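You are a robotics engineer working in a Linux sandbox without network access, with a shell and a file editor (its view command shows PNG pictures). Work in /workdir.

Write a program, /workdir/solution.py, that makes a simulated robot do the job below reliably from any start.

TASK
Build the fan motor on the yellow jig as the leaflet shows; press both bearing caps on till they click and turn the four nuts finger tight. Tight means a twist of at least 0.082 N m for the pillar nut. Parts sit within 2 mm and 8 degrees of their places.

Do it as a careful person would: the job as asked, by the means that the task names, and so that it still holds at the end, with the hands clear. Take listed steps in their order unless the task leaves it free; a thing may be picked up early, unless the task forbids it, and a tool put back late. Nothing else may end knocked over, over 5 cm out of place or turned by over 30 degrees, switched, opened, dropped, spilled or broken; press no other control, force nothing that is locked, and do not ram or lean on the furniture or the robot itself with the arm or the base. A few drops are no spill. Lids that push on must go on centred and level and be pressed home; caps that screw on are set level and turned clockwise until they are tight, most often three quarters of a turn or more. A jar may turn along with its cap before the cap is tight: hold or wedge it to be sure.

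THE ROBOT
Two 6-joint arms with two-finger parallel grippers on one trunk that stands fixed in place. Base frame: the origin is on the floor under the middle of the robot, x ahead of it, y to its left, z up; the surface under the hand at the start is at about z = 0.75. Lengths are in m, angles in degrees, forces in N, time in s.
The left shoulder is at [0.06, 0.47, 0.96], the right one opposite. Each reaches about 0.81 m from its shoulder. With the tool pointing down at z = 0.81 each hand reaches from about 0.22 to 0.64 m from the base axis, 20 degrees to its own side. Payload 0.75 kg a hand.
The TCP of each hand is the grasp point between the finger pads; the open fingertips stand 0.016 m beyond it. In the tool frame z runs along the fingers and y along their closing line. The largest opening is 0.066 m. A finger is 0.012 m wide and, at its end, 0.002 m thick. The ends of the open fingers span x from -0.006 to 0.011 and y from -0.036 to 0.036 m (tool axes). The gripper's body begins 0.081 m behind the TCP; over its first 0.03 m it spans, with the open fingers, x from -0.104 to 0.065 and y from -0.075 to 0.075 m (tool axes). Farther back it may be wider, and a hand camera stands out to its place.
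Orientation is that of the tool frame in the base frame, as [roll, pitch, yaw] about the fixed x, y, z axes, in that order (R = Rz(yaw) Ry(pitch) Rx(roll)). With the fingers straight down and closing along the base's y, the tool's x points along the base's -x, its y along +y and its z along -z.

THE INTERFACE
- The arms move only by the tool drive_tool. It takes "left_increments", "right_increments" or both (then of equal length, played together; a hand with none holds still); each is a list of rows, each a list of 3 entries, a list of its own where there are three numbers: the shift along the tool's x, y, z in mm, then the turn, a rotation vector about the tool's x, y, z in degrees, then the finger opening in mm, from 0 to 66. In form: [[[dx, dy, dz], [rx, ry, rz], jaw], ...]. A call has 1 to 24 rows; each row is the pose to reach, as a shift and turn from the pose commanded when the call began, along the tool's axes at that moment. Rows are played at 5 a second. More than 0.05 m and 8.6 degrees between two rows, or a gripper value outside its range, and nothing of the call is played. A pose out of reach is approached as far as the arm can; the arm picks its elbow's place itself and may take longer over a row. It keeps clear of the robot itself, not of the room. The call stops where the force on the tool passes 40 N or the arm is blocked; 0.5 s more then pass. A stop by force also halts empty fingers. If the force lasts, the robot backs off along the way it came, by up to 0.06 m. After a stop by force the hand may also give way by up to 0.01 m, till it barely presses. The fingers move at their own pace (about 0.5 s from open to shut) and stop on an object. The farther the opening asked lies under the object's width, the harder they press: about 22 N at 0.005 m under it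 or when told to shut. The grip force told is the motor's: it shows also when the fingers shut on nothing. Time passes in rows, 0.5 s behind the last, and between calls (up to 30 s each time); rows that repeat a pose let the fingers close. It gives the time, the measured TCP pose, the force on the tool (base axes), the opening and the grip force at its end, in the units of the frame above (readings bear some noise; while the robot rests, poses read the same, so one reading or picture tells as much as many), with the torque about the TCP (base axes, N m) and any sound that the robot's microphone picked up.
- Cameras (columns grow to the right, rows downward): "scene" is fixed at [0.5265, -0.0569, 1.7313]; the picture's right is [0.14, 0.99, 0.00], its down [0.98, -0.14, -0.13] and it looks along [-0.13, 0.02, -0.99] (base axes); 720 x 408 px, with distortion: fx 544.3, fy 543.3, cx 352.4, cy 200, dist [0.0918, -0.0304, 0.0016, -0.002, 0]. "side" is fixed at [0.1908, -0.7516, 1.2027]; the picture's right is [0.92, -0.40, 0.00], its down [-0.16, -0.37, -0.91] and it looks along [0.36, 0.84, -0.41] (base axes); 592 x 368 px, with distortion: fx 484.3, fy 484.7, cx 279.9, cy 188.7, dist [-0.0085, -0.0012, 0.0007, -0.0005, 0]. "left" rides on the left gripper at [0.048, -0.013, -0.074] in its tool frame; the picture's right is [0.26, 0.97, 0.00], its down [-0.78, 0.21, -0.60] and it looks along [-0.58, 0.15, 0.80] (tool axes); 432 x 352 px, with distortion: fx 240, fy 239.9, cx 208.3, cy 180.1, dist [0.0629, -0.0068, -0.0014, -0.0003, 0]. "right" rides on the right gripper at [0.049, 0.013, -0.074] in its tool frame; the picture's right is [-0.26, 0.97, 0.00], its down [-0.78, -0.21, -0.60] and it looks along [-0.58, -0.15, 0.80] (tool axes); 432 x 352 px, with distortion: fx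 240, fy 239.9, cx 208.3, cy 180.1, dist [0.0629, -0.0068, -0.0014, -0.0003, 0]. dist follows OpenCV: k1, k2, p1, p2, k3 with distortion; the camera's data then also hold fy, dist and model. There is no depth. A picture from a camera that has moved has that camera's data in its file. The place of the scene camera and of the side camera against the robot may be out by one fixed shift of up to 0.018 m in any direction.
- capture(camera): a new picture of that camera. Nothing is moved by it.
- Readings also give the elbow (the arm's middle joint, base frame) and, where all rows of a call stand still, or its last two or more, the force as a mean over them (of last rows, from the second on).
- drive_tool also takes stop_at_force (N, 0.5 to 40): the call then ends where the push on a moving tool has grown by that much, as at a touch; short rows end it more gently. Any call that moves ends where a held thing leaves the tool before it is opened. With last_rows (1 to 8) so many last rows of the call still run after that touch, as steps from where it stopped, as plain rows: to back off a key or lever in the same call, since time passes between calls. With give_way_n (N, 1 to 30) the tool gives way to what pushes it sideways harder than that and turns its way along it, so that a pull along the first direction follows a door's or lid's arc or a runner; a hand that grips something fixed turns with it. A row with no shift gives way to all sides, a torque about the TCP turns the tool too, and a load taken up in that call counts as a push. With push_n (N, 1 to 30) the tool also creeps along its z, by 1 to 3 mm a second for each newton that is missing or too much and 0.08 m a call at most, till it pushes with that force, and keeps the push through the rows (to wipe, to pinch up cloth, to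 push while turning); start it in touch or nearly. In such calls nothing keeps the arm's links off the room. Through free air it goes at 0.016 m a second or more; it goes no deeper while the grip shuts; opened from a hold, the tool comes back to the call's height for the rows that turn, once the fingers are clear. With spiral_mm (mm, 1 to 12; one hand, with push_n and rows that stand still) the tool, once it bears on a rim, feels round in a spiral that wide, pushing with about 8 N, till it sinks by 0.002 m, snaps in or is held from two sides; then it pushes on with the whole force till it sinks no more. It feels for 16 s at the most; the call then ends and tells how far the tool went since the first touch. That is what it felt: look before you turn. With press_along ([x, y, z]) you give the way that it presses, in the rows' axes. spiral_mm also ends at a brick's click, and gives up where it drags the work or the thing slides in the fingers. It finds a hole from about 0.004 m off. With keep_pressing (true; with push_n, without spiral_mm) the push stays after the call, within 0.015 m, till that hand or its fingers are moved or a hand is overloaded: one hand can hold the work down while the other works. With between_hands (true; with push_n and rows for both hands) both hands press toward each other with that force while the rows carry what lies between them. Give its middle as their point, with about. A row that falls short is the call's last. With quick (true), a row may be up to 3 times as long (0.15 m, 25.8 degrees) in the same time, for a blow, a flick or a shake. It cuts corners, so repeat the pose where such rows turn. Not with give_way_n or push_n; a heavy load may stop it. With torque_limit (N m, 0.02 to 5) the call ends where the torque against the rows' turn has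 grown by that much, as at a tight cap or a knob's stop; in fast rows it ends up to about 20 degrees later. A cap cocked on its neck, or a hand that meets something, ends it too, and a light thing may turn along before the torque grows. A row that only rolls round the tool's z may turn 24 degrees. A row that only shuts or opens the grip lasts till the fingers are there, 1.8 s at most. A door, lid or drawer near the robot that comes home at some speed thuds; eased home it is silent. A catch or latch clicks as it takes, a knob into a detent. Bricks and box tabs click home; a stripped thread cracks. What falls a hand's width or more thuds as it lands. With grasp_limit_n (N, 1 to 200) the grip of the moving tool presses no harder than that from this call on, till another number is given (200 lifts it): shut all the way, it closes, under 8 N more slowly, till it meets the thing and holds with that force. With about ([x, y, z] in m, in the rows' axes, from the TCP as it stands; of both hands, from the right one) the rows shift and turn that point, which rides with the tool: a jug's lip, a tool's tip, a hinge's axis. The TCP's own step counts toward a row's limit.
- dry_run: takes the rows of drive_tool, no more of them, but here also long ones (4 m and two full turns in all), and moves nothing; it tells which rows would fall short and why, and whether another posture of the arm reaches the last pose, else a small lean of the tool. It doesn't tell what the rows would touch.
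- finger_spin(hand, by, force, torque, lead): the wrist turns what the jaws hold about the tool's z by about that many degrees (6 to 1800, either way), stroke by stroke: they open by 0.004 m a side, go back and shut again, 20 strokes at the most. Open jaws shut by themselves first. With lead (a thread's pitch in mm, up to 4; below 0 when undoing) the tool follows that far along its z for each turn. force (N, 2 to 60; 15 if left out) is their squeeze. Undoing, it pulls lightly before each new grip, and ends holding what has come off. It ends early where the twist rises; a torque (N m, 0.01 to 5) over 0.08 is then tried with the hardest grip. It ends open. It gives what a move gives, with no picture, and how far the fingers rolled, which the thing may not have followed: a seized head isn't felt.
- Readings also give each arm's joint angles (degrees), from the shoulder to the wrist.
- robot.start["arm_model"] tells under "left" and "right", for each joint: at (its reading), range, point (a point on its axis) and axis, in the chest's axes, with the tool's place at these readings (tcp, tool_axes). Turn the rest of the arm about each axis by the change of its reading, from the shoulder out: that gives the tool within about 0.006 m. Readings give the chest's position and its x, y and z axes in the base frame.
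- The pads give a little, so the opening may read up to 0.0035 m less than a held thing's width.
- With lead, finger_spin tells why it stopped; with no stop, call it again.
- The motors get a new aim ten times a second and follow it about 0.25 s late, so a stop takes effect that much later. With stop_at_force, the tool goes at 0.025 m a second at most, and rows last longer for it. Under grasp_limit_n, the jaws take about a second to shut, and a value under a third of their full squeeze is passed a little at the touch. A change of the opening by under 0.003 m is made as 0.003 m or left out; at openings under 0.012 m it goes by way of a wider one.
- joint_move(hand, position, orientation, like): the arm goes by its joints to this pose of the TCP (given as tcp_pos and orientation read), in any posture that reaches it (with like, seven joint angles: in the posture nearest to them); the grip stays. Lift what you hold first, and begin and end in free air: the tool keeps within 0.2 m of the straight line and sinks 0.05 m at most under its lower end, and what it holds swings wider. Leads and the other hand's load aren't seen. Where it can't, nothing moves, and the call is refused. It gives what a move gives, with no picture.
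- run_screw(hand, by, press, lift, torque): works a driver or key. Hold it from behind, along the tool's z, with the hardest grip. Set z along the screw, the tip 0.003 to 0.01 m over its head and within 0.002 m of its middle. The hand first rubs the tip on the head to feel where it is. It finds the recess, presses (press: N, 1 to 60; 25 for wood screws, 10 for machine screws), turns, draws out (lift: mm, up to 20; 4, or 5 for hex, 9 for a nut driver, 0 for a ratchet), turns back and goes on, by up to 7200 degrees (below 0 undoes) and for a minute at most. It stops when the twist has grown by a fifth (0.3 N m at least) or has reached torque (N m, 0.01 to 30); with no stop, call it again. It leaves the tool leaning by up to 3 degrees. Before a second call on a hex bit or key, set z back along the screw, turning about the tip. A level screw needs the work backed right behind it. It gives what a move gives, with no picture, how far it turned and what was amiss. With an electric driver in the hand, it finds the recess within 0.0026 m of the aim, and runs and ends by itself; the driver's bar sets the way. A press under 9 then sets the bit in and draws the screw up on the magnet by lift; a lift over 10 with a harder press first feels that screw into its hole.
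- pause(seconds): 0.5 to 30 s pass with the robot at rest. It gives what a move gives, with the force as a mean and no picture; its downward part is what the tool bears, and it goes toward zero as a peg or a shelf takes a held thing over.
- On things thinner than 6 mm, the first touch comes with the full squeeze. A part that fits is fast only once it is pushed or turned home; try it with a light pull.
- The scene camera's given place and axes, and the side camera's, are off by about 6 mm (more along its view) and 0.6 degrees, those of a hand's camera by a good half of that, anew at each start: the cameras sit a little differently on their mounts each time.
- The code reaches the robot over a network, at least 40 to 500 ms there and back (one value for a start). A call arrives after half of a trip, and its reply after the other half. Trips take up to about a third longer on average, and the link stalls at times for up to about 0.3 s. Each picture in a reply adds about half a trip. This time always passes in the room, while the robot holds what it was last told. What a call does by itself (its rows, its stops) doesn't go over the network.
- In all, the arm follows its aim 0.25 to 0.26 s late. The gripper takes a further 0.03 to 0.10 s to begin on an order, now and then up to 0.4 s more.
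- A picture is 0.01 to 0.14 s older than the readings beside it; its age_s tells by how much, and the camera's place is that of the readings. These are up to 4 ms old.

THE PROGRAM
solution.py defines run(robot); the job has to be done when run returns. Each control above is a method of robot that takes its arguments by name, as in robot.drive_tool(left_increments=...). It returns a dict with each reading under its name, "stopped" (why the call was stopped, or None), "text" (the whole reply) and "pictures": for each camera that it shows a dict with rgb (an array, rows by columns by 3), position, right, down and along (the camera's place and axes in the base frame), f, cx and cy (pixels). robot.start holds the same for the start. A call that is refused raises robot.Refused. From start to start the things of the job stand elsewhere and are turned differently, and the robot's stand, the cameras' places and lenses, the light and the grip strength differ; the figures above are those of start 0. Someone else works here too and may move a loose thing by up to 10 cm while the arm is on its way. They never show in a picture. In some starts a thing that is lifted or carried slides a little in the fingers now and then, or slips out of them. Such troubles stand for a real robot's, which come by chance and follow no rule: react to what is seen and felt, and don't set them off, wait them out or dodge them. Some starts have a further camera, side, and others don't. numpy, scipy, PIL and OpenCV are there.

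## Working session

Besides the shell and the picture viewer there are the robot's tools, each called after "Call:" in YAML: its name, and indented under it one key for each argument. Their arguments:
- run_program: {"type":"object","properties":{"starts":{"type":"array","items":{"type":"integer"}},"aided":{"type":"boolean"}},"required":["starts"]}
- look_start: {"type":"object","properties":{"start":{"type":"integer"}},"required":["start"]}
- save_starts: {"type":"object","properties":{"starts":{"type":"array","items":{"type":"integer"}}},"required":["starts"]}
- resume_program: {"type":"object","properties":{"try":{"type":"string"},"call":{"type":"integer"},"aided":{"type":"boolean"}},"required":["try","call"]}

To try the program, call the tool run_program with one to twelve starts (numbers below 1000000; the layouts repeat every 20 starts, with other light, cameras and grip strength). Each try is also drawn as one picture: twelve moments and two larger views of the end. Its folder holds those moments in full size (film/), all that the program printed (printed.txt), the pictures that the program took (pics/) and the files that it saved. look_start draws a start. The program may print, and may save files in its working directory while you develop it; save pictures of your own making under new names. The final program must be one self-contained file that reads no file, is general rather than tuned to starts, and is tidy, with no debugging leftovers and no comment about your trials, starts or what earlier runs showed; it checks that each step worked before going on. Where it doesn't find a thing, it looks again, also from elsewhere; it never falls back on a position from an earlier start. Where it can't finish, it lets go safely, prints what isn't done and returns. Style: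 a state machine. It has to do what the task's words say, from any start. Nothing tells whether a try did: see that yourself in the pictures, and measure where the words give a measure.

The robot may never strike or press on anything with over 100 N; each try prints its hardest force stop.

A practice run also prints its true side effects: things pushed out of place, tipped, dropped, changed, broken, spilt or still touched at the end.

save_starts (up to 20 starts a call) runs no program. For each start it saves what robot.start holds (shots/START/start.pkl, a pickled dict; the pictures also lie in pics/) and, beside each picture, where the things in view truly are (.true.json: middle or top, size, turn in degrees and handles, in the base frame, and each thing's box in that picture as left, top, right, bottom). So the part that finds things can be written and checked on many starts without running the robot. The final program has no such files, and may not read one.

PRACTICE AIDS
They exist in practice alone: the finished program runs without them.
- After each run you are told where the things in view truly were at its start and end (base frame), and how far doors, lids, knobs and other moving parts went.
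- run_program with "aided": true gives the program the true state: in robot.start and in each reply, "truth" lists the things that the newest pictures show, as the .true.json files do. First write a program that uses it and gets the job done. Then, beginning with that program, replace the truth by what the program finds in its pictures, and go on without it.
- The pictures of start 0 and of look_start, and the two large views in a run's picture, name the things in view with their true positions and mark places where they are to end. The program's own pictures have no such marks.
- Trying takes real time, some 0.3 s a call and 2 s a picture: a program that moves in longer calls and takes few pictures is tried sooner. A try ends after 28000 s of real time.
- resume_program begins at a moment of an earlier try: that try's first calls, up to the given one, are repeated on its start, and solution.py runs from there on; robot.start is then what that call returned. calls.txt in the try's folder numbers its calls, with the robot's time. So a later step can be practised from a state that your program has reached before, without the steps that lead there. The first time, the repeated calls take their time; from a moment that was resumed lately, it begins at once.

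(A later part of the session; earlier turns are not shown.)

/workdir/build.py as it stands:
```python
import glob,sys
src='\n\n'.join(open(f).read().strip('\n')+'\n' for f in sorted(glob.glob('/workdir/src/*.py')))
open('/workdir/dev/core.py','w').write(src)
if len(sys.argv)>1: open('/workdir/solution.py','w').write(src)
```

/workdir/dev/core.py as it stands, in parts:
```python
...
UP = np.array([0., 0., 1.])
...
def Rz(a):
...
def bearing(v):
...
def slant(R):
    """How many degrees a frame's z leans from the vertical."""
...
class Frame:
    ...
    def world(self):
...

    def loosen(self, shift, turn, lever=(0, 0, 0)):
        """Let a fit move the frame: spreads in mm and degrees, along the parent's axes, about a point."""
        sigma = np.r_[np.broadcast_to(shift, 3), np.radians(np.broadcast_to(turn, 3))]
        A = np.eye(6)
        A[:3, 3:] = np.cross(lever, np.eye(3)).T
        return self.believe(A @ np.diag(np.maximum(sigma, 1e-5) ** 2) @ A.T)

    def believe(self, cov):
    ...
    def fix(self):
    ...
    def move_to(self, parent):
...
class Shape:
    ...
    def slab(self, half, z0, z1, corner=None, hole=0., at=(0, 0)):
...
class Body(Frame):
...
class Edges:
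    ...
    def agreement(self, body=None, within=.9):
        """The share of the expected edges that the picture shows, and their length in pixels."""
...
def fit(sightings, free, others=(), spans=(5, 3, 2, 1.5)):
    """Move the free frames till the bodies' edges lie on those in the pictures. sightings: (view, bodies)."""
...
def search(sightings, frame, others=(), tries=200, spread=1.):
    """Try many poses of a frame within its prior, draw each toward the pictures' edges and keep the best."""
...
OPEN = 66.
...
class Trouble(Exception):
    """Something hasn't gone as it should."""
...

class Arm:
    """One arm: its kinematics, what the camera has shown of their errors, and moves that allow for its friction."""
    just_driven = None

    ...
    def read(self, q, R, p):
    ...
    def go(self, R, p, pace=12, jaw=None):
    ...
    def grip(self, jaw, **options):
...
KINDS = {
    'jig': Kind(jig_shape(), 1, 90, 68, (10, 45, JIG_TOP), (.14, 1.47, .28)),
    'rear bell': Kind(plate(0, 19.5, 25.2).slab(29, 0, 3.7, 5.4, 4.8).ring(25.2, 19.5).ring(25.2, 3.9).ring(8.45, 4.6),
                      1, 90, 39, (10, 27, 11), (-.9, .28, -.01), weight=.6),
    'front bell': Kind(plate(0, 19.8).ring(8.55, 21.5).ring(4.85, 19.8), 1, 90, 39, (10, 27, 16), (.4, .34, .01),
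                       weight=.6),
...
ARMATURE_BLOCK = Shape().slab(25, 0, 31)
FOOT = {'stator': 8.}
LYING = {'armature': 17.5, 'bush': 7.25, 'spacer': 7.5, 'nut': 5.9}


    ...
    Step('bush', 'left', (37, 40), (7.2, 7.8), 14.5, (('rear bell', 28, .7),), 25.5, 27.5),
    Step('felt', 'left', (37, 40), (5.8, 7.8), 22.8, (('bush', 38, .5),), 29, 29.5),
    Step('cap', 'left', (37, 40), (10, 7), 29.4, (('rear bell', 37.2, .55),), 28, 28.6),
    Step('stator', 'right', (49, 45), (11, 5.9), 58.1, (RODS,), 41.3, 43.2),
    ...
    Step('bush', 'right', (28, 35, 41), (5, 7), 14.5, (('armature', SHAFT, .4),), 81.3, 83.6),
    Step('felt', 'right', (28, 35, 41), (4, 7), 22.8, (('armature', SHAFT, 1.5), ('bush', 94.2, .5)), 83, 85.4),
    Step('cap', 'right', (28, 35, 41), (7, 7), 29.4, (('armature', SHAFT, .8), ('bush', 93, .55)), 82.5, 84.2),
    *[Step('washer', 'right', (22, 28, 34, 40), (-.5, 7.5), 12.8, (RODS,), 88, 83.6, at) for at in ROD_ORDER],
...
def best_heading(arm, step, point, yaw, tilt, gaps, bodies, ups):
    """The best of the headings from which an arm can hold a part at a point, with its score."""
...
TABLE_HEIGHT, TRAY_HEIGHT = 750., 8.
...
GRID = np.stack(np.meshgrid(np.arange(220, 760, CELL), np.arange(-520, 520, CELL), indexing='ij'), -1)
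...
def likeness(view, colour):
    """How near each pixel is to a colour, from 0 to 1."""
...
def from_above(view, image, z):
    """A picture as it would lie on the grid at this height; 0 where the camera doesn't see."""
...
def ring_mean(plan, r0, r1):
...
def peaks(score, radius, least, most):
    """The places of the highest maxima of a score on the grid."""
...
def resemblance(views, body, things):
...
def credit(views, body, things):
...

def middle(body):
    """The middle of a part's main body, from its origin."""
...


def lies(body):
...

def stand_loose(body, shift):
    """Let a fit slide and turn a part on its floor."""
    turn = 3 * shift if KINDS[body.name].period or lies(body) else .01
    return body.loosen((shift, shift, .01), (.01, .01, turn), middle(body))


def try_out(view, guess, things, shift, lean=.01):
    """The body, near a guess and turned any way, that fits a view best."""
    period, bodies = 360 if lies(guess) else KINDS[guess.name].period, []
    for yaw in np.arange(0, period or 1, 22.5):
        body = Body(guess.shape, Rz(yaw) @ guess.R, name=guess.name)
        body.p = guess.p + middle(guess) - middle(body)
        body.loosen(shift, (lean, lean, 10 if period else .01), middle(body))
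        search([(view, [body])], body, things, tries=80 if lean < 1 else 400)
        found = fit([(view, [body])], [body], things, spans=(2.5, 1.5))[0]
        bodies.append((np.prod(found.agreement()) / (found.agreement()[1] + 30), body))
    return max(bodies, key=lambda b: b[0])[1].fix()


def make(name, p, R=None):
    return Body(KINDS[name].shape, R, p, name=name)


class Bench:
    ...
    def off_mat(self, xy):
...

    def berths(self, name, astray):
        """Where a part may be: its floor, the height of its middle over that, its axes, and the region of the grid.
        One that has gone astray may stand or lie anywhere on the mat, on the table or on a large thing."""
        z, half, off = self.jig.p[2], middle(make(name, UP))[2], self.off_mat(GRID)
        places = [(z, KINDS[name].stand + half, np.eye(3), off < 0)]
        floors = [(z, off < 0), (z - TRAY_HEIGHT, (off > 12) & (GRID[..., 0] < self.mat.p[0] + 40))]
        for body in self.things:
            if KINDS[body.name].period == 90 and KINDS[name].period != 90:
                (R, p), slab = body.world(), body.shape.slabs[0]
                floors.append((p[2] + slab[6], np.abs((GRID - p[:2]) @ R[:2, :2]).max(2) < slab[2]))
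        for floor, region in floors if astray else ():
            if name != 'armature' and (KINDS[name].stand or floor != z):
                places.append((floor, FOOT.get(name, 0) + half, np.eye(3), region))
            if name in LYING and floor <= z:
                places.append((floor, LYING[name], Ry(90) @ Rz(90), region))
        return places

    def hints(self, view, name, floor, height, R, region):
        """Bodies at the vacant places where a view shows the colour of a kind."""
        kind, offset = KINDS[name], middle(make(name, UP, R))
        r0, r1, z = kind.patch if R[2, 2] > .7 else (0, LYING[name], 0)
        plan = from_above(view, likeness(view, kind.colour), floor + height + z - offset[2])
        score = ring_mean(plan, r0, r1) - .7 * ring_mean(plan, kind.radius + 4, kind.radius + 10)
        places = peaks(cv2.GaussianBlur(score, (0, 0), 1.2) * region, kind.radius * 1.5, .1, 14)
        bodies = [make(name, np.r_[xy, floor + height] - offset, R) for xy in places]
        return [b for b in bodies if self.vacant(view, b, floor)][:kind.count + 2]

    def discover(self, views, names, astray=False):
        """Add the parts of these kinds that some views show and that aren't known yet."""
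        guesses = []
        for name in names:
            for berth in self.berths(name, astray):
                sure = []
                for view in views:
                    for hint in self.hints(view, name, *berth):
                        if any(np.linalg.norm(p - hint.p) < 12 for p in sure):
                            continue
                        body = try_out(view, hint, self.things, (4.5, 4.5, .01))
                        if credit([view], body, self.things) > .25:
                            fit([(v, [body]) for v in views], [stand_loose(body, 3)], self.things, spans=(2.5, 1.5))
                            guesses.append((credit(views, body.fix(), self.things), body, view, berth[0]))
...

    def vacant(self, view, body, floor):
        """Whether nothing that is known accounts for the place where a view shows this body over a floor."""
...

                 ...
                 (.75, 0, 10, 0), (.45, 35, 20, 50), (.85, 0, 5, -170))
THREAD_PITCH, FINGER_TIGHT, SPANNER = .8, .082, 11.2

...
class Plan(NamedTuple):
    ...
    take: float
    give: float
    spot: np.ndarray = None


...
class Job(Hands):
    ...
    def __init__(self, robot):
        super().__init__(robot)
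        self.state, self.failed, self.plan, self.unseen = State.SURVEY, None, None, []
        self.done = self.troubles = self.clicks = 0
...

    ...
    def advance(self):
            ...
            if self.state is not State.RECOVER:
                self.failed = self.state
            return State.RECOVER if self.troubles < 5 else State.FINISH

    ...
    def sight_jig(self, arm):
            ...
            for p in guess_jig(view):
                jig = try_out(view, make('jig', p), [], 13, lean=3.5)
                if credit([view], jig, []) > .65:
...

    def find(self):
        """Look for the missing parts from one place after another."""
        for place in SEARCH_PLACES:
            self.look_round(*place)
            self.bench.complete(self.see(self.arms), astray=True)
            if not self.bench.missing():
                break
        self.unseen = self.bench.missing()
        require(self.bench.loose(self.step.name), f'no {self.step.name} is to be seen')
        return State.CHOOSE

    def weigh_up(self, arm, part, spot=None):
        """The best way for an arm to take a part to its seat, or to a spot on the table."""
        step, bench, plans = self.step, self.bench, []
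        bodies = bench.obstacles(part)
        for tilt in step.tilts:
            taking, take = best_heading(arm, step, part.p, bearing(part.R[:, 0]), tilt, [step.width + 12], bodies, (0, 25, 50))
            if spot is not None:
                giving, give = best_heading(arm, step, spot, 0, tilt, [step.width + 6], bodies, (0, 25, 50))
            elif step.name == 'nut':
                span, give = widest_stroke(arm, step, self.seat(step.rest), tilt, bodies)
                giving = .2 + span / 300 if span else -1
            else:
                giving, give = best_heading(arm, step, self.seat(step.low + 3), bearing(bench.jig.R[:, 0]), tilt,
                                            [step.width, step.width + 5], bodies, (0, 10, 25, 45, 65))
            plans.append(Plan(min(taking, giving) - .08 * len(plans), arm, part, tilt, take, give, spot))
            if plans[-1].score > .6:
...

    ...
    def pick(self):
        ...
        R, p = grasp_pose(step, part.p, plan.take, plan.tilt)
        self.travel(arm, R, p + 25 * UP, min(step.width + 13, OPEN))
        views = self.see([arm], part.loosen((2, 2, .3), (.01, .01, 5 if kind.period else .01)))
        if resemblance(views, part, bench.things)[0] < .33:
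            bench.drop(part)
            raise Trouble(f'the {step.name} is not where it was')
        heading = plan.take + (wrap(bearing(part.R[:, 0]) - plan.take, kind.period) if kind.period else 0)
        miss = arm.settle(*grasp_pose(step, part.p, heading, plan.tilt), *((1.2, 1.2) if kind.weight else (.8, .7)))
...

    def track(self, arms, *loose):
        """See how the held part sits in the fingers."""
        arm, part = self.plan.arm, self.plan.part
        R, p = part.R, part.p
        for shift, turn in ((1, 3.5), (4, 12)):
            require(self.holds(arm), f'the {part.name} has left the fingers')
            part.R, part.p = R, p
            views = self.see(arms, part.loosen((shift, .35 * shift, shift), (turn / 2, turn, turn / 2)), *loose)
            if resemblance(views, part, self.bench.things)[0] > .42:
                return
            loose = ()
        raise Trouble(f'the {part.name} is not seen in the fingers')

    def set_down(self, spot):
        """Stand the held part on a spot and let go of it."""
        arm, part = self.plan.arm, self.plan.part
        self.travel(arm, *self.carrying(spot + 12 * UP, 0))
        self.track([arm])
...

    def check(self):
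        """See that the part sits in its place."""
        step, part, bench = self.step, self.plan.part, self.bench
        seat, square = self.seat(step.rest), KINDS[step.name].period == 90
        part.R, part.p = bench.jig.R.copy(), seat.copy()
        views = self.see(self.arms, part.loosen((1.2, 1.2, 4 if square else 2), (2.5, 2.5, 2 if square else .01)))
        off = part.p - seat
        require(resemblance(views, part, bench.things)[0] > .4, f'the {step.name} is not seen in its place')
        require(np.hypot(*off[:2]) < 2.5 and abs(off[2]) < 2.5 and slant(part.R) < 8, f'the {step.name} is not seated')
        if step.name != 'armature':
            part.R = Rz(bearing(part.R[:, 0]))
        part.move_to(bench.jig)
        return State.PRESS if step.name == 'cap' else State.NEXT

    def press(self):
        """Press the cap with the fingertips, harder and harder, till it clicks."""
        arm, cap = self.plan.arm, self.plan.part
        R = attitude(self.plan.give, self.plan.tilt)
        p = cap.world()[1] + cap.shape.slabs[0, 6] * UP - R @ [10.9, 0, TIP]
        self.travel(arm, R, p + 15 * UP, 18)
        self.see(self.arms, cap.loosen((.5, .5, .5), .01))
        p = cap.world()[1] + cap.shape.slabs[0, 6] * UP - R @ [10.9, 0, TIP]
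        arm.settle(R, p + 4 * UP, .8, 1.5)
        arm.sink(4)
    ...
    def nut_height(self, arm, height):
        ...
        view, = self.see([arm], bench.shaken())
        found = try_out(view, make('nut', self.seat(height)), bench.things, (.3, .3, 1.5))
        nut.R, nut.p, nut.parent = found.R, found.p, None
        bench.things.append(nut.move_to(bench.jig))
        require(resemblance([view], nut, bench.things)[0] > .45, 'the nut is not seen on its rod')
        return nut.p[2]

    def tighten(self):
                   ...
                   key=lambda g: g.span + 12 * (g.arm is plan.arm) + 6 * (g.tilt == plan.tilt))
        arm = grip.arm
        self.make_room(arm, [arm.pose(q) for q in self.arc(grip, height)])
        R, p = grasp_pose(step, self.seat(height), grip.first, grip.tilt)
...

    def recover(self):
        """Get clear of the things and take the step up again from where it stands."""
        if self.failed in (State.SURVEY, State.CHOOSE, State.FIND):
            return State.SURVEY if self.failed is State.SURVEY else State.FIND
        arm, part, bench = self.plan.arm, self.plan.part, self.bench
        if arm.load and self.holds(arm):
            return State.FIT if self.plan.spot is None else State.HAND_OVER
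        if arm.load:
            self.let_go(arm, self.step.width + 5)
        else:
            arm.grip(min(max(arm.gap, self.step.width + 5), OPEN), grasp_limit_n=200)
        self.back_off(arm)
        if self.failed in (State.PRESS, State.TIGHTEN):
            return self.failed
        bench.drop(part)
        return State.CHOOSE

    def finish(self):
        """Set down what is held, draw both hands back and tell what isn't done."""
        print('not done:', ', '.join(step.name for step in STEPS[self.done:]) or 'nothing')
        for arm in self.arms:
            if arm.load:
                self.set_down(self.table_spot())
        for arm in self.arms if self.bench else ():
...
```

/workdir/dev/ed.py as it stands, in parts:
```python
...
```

```bash
cd /workdir && cat > dev/absent.py <<'EOF'
import sys; sys.path.insert(0,'/workdir/dev')
from rp import *
import collections
W.log=lambda *a:None
D=collections.defaultdict(list)
for run in sys.argv[1:]:
    d=glob.glob('/workdir/runs/'+run+'*')[0]
    for l in open(d+'/log.txt'):
        m=re.match(r'(\d+) t=\d+ CHECK (\d+)',l)
        if not m: continue
        n=int(m.group(1)); j=job(run,n,n); j.__class__=Job
        try: j.check()
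        except Trouble as t: continue
        j.done+=1; st=j.step; b=j.bench
        if st.name=='nut' or not b.loose(st.name): continue
        part=b.loose(st.name)[0]; j.robot.n=n
        seat, square = j.seat(st.rest), KINDS[st.name].period == 90
        part.R, part.p = b.jig.R.copy(), seat.copy()
        views = j.see(j.arms, part.loosen((1.2, 1.2, 4 if square else 2), (2.5, 2.5, 2 if square else .01)))
        off=part.p-seat
        D[j.done,st.name].append('%.2f/%.2f/%.0f'%(*resemblance(views,part,b.things)[:2],off[2]))
for k in sorted(D): print(k,*D[k])
EOF
time python3 dev/absent.py 050_start110 050_start112 050_start113 050_start115
```

```text
(1, 'bush') 0.40/0.01/-1 0.44/0.01/-1 0.38/0.01/-2 0.39/0.01/0
(2, 'felt') 0.41/0.00/-1 0.37/0.00/-1 0.31/0.00/0 0.43/0.00/-1
(3, 'cap') 0.38/0.43/-3 0.28/0.39/0 0.38/0.37/-1 0.30/0.32/-1
(4, 'stator') 0.36/0.03/-14 0.35/0.02/-14 0.34/0.02/-14 0.36/0.03/-14
(5, 'armature') 0.29/0.07/1 0.35/0.07/2 0.23/0.08/1 0.29/0.07/2
(6, 'spacer') 0.23/0.03/-1 0.20/0.09/0 0.18/0.10/-1 0.13/0.05/-1
(7, 'front bell') 0.27/0.19/-1 0.25/0.18/-3 0.26/0.19/-1 0.26/0.20/-0
(8, 'bush') 0.30/0.02/1 0.19/0.04/-1 0.21/0.03/-1 0.33/0.03/2
(9, 'felt') 0.37/0.24/-1 0.29/0.16/-2 0.25/0.06/-2 0.32/0.11/-2
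(10, 'cap') 0.29/0.57/1 0.26/0.44/1 0.28/0.56/-1 0.28/0.50/-2
(11, 'washer') 0.28/0.00/-0 0.33/0.00/-2 0.29/0.00/-1 0.30/0.00/-0
(12, 'washer') 0.36/0.00/-1 0.37/0.00/1 0.40/0.00/-1 0.37/0.00/-0
(13, 'washer') 0.39/0.00/-2 0.33/0.00/-1 0.31/0.00/-1 0.33/0.00/-1
(14, 'washer') 0.29/0.00/-1 0.36/0.00/1 0.35/0.00/-1 0.47/0.00/-2
real	0m43.914s
user	0m46.211s
sys	0m0.241s
```

```bash
cd /workdir && mkdir -p dev/old5 && cp src/*.py dev/old5/ && cat > /tmp/e1.py <<'EOF'
exec(open('dev/ed.py').read())
edit('src/d_parts.py',("\nLYING = {'armature': 17.5, 'bush': 7.25, 'spacer': 7.5, 'nut': 5.9}",""))
between('src/f_map.py','def middle(body)','def make(name','''def stand_loose(body, shift):
    """Let a fit slide and turn a part on its floor."""
    return body.loosen((shift, shift, .01), (.01, .01, 3 * shift if KINDS[body.name].period else .01))


def try_out(view, name, p, things, shift, lean=.01):
    """The body of a kind, near a place and turned any way, that fits a view best."""
    period, bodies = KINDS[name].period, []
    for yaw in np.arange(0, period or 1, 22.5):
        body = make(name, p, Rz(yaw)).loosen(shift, (lean, lean, 10 if period else .01))
        search([(view, [body])], body, things, tries=80 if lean < 1 else 400)
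        found = fit([(view, [body])], [body], things, spans=(2.5, 1.5))[0]
        bodies.append((np.prod(found.agreement()) / (found.agreement()[1] + 30), body))
    return max(bodies, key=lambda b: b[0])[1].fix()


''')
between('src/f_map.py','    def berths(','    def vacant(','''    def berths(self, name, astray):
        """Where a part may be: its floor, the height of its underside, and the region of the grid.
        One that has gone astray may stand anywhere on the mat, on the table or on a large thing."""
        z, off = self.jig.p[2], self.off_mat(GRID)
        floors = [(z, off < 0)] * bool(KINDS[name].stand)
        floors.append((z - TRAY_HEIGHT, (off > 12) & (GRID[..., 0] < self.mat.p[0] + 40)))
        for body in self.things:
            if KINDS[body.name].period == 90 and KINDS[name].period != 90:
                (R, p), slab = body.world(), body.shape.slabs[0]
                floors.append((p[2] + slab[6], np.abs((GRID - p[:2]) @ R[:2, :2]).max(2) < slab[2]))
        others = [(floor, floor + FOOT.get(name, 0), region) for floor, region in floors if astray and name != 'armature']
        return [(z, z + KINDS[name].stand, off < 0)] + others

    def hints(self, view, name, floor, z, region):
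        """The vacant places where a view shows the colour of a kind."""
        kind = KINDS[name]
        r0, r1, height = kind.patch
        plan = from_above(view, likeness(view, kind.colour), z + height)
        score = ring_mean(plan, r0, r1) - .7 * ring_mean(plan, kind.radius + 4, kind.radius + 10)
        places = [np.r_[xy, z] for xy in peaks(cv2.GaussianBlur(score, (0, 0), 1.2) * region, kind.radius * 1.5, .1, 14)]
        return [p for p in places if self.vacant(view, make(name, p), floor)][:kind.count + 2]

    def discover(self, views, names, astray=False):
        """Add the parts of these kinds that some views show and that aren't known yet."""
        guesses = []
        for name in names:
            for berth in self.berths(name, astray):
                sure = []
                for view in views:
                    for hint in self.hints(view, name, *berth):
                        if any(np.linalg.norm(p - hint) < 12 for p in sure):
                            continue
                        body = try_out(view, name, hint, self.things, (4.5, 4.5, .01))
                        if credit([view], body, self.things) > .25:
                            fit([(v, [body]) for v in views], [stand_loose(body, 3)], self.things, spans=(2.5, 1.5))
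                            guesses.append((credit(views, body.fix(), self.things), body, view, berth[0]))
                            sure += [body.p] if guesses[-1][0] > .55 else []
        for score, body, view, floor in sorted(guesses, key=lambda g: -g[0]):
            if score > .42 and body.name in self.missing() and self.vacant(view, body, floor):
                self.things.append(body)
                if body.name == 'armature':
                    self.stands.append(Body(ARMATURE_BLOCK, p=np.r_[body.p[:2], floor]))

''')
edit('src/b_vis.py',('''    def loosen(self, shift, turn, lever=(0, 0, 0)):
        """Let a fit move the frame: spreads in mm and degrees, along the parent's axes, about a point."""
        sigma = np.r_[np.broadcast_to(shift, 3), np.radians(np.broadcast_to(turn, 3))]
        A = np.eye(6)
        A[:3, 3:] = np.cross(lever, np.eye(3)).T
        return self.believe(A @ np.diag(np.maximum(sigma, 1e-5) ** 2) @ A.T)
''','''    def loosen(self, shift, turn):
        """Let a fit move the frame: spreads in mm and degrees, along the parent's axes."""
        sigma = np.r_[np.broadcast_to(shift, 3), np.radians(np.broadcast_to(turn, 3))]
        return self.believe(np.diag(sigma ** 2))
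'''))
edit('src/e_plan.py',("(('bush', 38, .5),), 29, 29.5)","(('bush', 38, .5),), 29, 30.4)"),
 ("(('rear bell', 37.2, .55),), 28, 28.6)","(('rear bell', 37.2, .55),), 28, 29.4)"),
 ("('bush', 94.2, .5)), 83, 85.4)","('bush', 94.2, .5)), 83, 85.9)"),
 ("('bush', 93, .55)), 82.5, 84.2)","('bush', 93, .55)), 82.5, 85)"))
G='src/g_job.py'
edit(G,("try_out(view, make('jig', p), [], 13, lean=3.5)","try_out(view, 'jig', p, [], 13, lean=3.5)"),
("try_out(view, make('nut', self.seat(height)), bench.things, (.3, .3, 1.5))","try_out(view, 'nut', self.seat(height), bench.things, (.3, .3, 1.5))"),
("THREAD_PITCH, FINGER_TIGHT, SPANNER = .8, .082, 11.2","THREAD_PITCH, THREAD_START, FINGER_TIGHT, SPANNER = .8, 91.4, .082, 11.2"),
("    give: float\n","    give: float\n    jaw: float\n"),
('''            taking, take = best_heading(arm, step, part.p, bearing(part.R[:, 0]), tilt, [step.width + 12], bodies, (0, 25, 50))
''','''            taking = -np.inf
            for play in (12, 6):
                if taking < .2:
                    score, heading = best_heading(arm, step, part.p, bearing(part.R[:, 0]), tilt, [step.width + play],
                                                  bodies, (0, 25, 50))
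                    if score - (12 - play) / 30 > taking:
                        taking, take, jaw = score - (12 - play) / 30, heading, min(step.width + play + 1, OPEN)
'''),
("arm, part, tilt, take, give, spot))","arm, part, tilt, take, give, jaw, spot))"),
("p + 25 * UP, min(step.width + 13, OPEN))","p + 25 * UP, plan.jaw)"),
)
between(G,'    def find(self)','    def weigh_up','''    def find(self):
        """Look for the missing parts from one place after another."""
        bench = self.bench
        for place in SEARCH_PLACES:
            self.look_round(*place)
            views, known = self.see(self.arms), list(bench.things)
            bench.complete(views, astray=True)
            for part in [b for b in bench.things if b not in known]:
                self.confirm(part, views)
            if not bench.missing():
                break
        self.unseen = bench.missing()
        require(bench.loose(self.step.name), f'no {self.step.name} is to be seen')
        return State.CHOOSE

    def confirm(self, part, views):
        """Look at a part that has turned up from another side, and find it anew in all the views."""
        seer = max(views, key=lambda view: resemblance([view], part, self.bench.things)[2])
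        arm = min(self.arms, key=lambda arm: np.linalg.norm(part.p - arm.shoulder))
        self.watch(arm, [part], [seer.tool.world()])
        self.bench.drop(part)
        self.bench.discover(views + self.see([arm]), [part.name], astray=True)

''')
between(G,'    def track(self','    def set_down','''    def track(self, arms, *loose):
        """See how the held part sits in the fingers; if it fits badly where it was, also farther off."""
        arm, part, trials = self.plan.arm, self.plan.part, []
        R, p = part.R, part.p
        for shift, turn in ((1, 3.5), (4, 12)):
            require(self.holds(arm), f'the {part.name} has left the fingers')
            part.R, part.p = R, p
            part.loosen((shift, .35 * shift, shift), (turn / 2, turn, turn / 2))
            share = resemblance(self.see(arms, part, *loose), part, self.bench.things)[0]
            trials.append((share - .015 * shift, part.R, part.p))
            if share > .42:
                break
            loose = ()
        share, part.R, part.p = max(trials, key=lambda trial: trial[0])
        require(share > .22, f'the {part.name} is not seen in the fingers')

''')
between(G,'    def check(self','    def press(self','''    def check(self):
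        """See that the part sits in its place. After a trouble, the pictures have to show it more clearly."""
        step, part, bench = self.step, self.plan.part, self.bench
        if step.name == 'nut':
            self.nut_height(self.plan.arm, part.p[2] if part.parent else THREAD_START)
            return State.TIGHTEN
        seat, square = self.seat(step.rest), KINDS[step.name].period == 90
        for spread in (1.2, 2.5):
            part.R, part.p, part.parent = bench.jig.R.copy(), seat.copy(), None
            part.loosen(spread * np.array([1, 1, 3.3 if square else 1.7]), spread * np.array([2, 2, 1.7 if square else .01]))
            edges, colour, _ = resemblance(self.see(self.arms, part), part, bench.things)
            if edges + min(colour, .1) > (.48 if self.troubles else .4):
                break
        else:
            raise Lost(f'the {step.name} is not seen in its place')
        off = part.p - seat
        require(np.hypot(*off[:2]) < 2.5 and off[2] < 2.5 and slant(part.R) < 8, f'the {step.name} is not seated')
        if step.name != 'armature':
            part.R = Rz(bearing(part.R[:, 0]))
        part.move_to(bench.jig)
        return State.PRESS if step.name == 'cap' else State.NEXT

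''')
edit(G,('''        require(resemblance([view], nut, bench.things)[0] > .45, 'the nut is not seen on its rod')
''','''        if credit([view], nut, bench.things) < .3:
            raise Lost('the nut is not seen on its rod')
'''),
('''                self.failed = self.state
''','''                self.failed, self.lost = self.state, isinstance(trouble, Lost)
'''),
("self.state, self.failed, self.plan, self.unseen = State.SURVEY, None, None, []","self.state, self.failed, self.lost, self.plan, self.unseen = State.SURVEY, None, False, None, []"),
('''            bench.drop(part)
            raise Trouble(f'the {step.name} is not where it was')
''','''            raise Lost(f'the {step.name} is not where it was')
'''),
("if self.troubles < 5 else","if self.troubles < 8 else"))
between(G,'    def recover(self','    def finish(self','''    def recover(self):
        """Get clear of the things and take the step up again from where it stands."""
        if self.failed in (State.SURVEY, State.CHOOSE, State.FIND):
            return State.SURVEY if self.failed is State.SURVEY else State.FIND
        arm, part = self.plan.arm, self.plan.part
        if arm.load and self.holds(arm):
            return State.FIT if self.plan.spot is None else State.HAND_OVER
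        if self.failed is State.CHECK and not self.lost:
            self.plan = self.weigh_up(arm, part)
            require(self.plan.score > -.3, f'the {part.name} cannot be taken off again')
            return State.PICK
        if arm.load:
            self.let_go(arm, self.step.width + 5)
        else:
            arm.grip(min(max(arm.gap, self.step.width + 5), OPEN), grasp_limit_n=200)
        if self.failed is not State.CHECK:
            self.back_off(arm)
        if self.failed in (State.FIT, State.PRESS, State.TIGHTEN):
            return State.CHECK
        self.bench.drop(part)
        return State.CHOOSE

''')
edit('src/c_arm.py',('''class Arm:
''','''class Lost(Trouble):
    """A part isn't where it should be."""


class Arm:
'''))
EOF
python3 /tmp/e1.py && python3 build.py && grep -n "lies(\|middle(" dev/core.py dev/*.py | head; grep -h "nut height" runs/048_start10[0-9]/log.txt | sed 's/.*\[ *\([0-9.]*\) *\([0-9.]*\) *\([0-9.]*\) *\] jig.*/\1 \2 \3/' | python3 -c "
import sys,numpy as np
a=np.array([l.split() for l in sys.stdin if len(l.split())==3],float); print(len(a),np.percentile(a,[0,1,5,50],axis=0)); c=a[:,0]*np.minimum(a[:,1]/.4,1)**.7; print(np.percentile(c,[0,1,5,50]))"
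```

```text
dev/d2.py:9:    print(ks,'%.0fs'%(time.process_time()-t),'; '.join('%s%s %d %d %.0f e%.2f c%.2f'%(x.name[:7],' L' if lies(x) else '',*(x.p+middle(x))[:2],(x.p)[2]-b.jig.p[2],*resemblance(views,x,b.things)[:2]) for x in b.things if x not in base))
287 [[5.50000e-01 5.00000e-02 2.43340e+02]
 [5.78600e-01 6.86000e-02 2.49600e+02]
 [6.40000e-01 9.00000e-02 2.60521e+02]
 [8.10000e-01 2.90000e-01 2.99230e+02]]
[0.17960885 0.23232519 0.26796627 0.59913456]
```

```bash
cd /workdir && cat > /tmp/e2.py <<'EOF'
exec(open('dev/ed.py').read())
G='src/g_job.py'
edit(G,("        if credit([view], nut, bench.things) < .3:\n","        if resemblance([view], nut, bench.things)[0] < .45:\n"),
("        arm = grip.arm\n        self.make_room(","        arm, self.plan = grip.arm, plan._replace(arm=grip.arm)\n        self.make_room("))
edit('dev/d2.py',("' L' if lies(x) else ''","''"),("(x.p+middle(x))[:2]","x.p[:2]"))
EOF
python3 /tmp/e2.py && python3 build.py && python3 -m pyflakes dev/core.py 2>/dev/null; cat > solution.py <<'EOF'
import sys; sys.path.insert(0,'/workdir/dev')
from wrap import go
def run(robot): go(robot)
EOF
python3 dev/d2.py 120 "[[0],[0,3]]"
```

```text
120 jig [518. -61. 757.] missing ['rear bell', 'front bell', 'armature', 'bush', 'cap', 'spacer', 'washer', 'nut']
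[0] 10s cap 512 173 0 e0.83 c0.78; spacer 593 217 -0 e0.84 c0.89; nut 609 -246 0 e0.78 c0.49; bush 453 -276 -0 e0.77 c0.41; washer 568 -271 10 e0.72 c0.67; nut 617 -223 2 e0.84 c0.30; washer 568 -319 10 e0.66 c0.65
[0, 3] 16s cap 512 174 -0 e0.78 c0.83; spacer 593 217 -0 e0.90 c0.87; nut 618 -320 2 e0.88 c0.53; bush 453 -275 0 e0.80 c0.38; washer 568 -271 10 e0.73 c0.68; nut 618 -223 2 e0.75 c0.38; nut 609 -245 0 e0.71 c0.45; washer 568 -319 10 e0.70 c0.58
```

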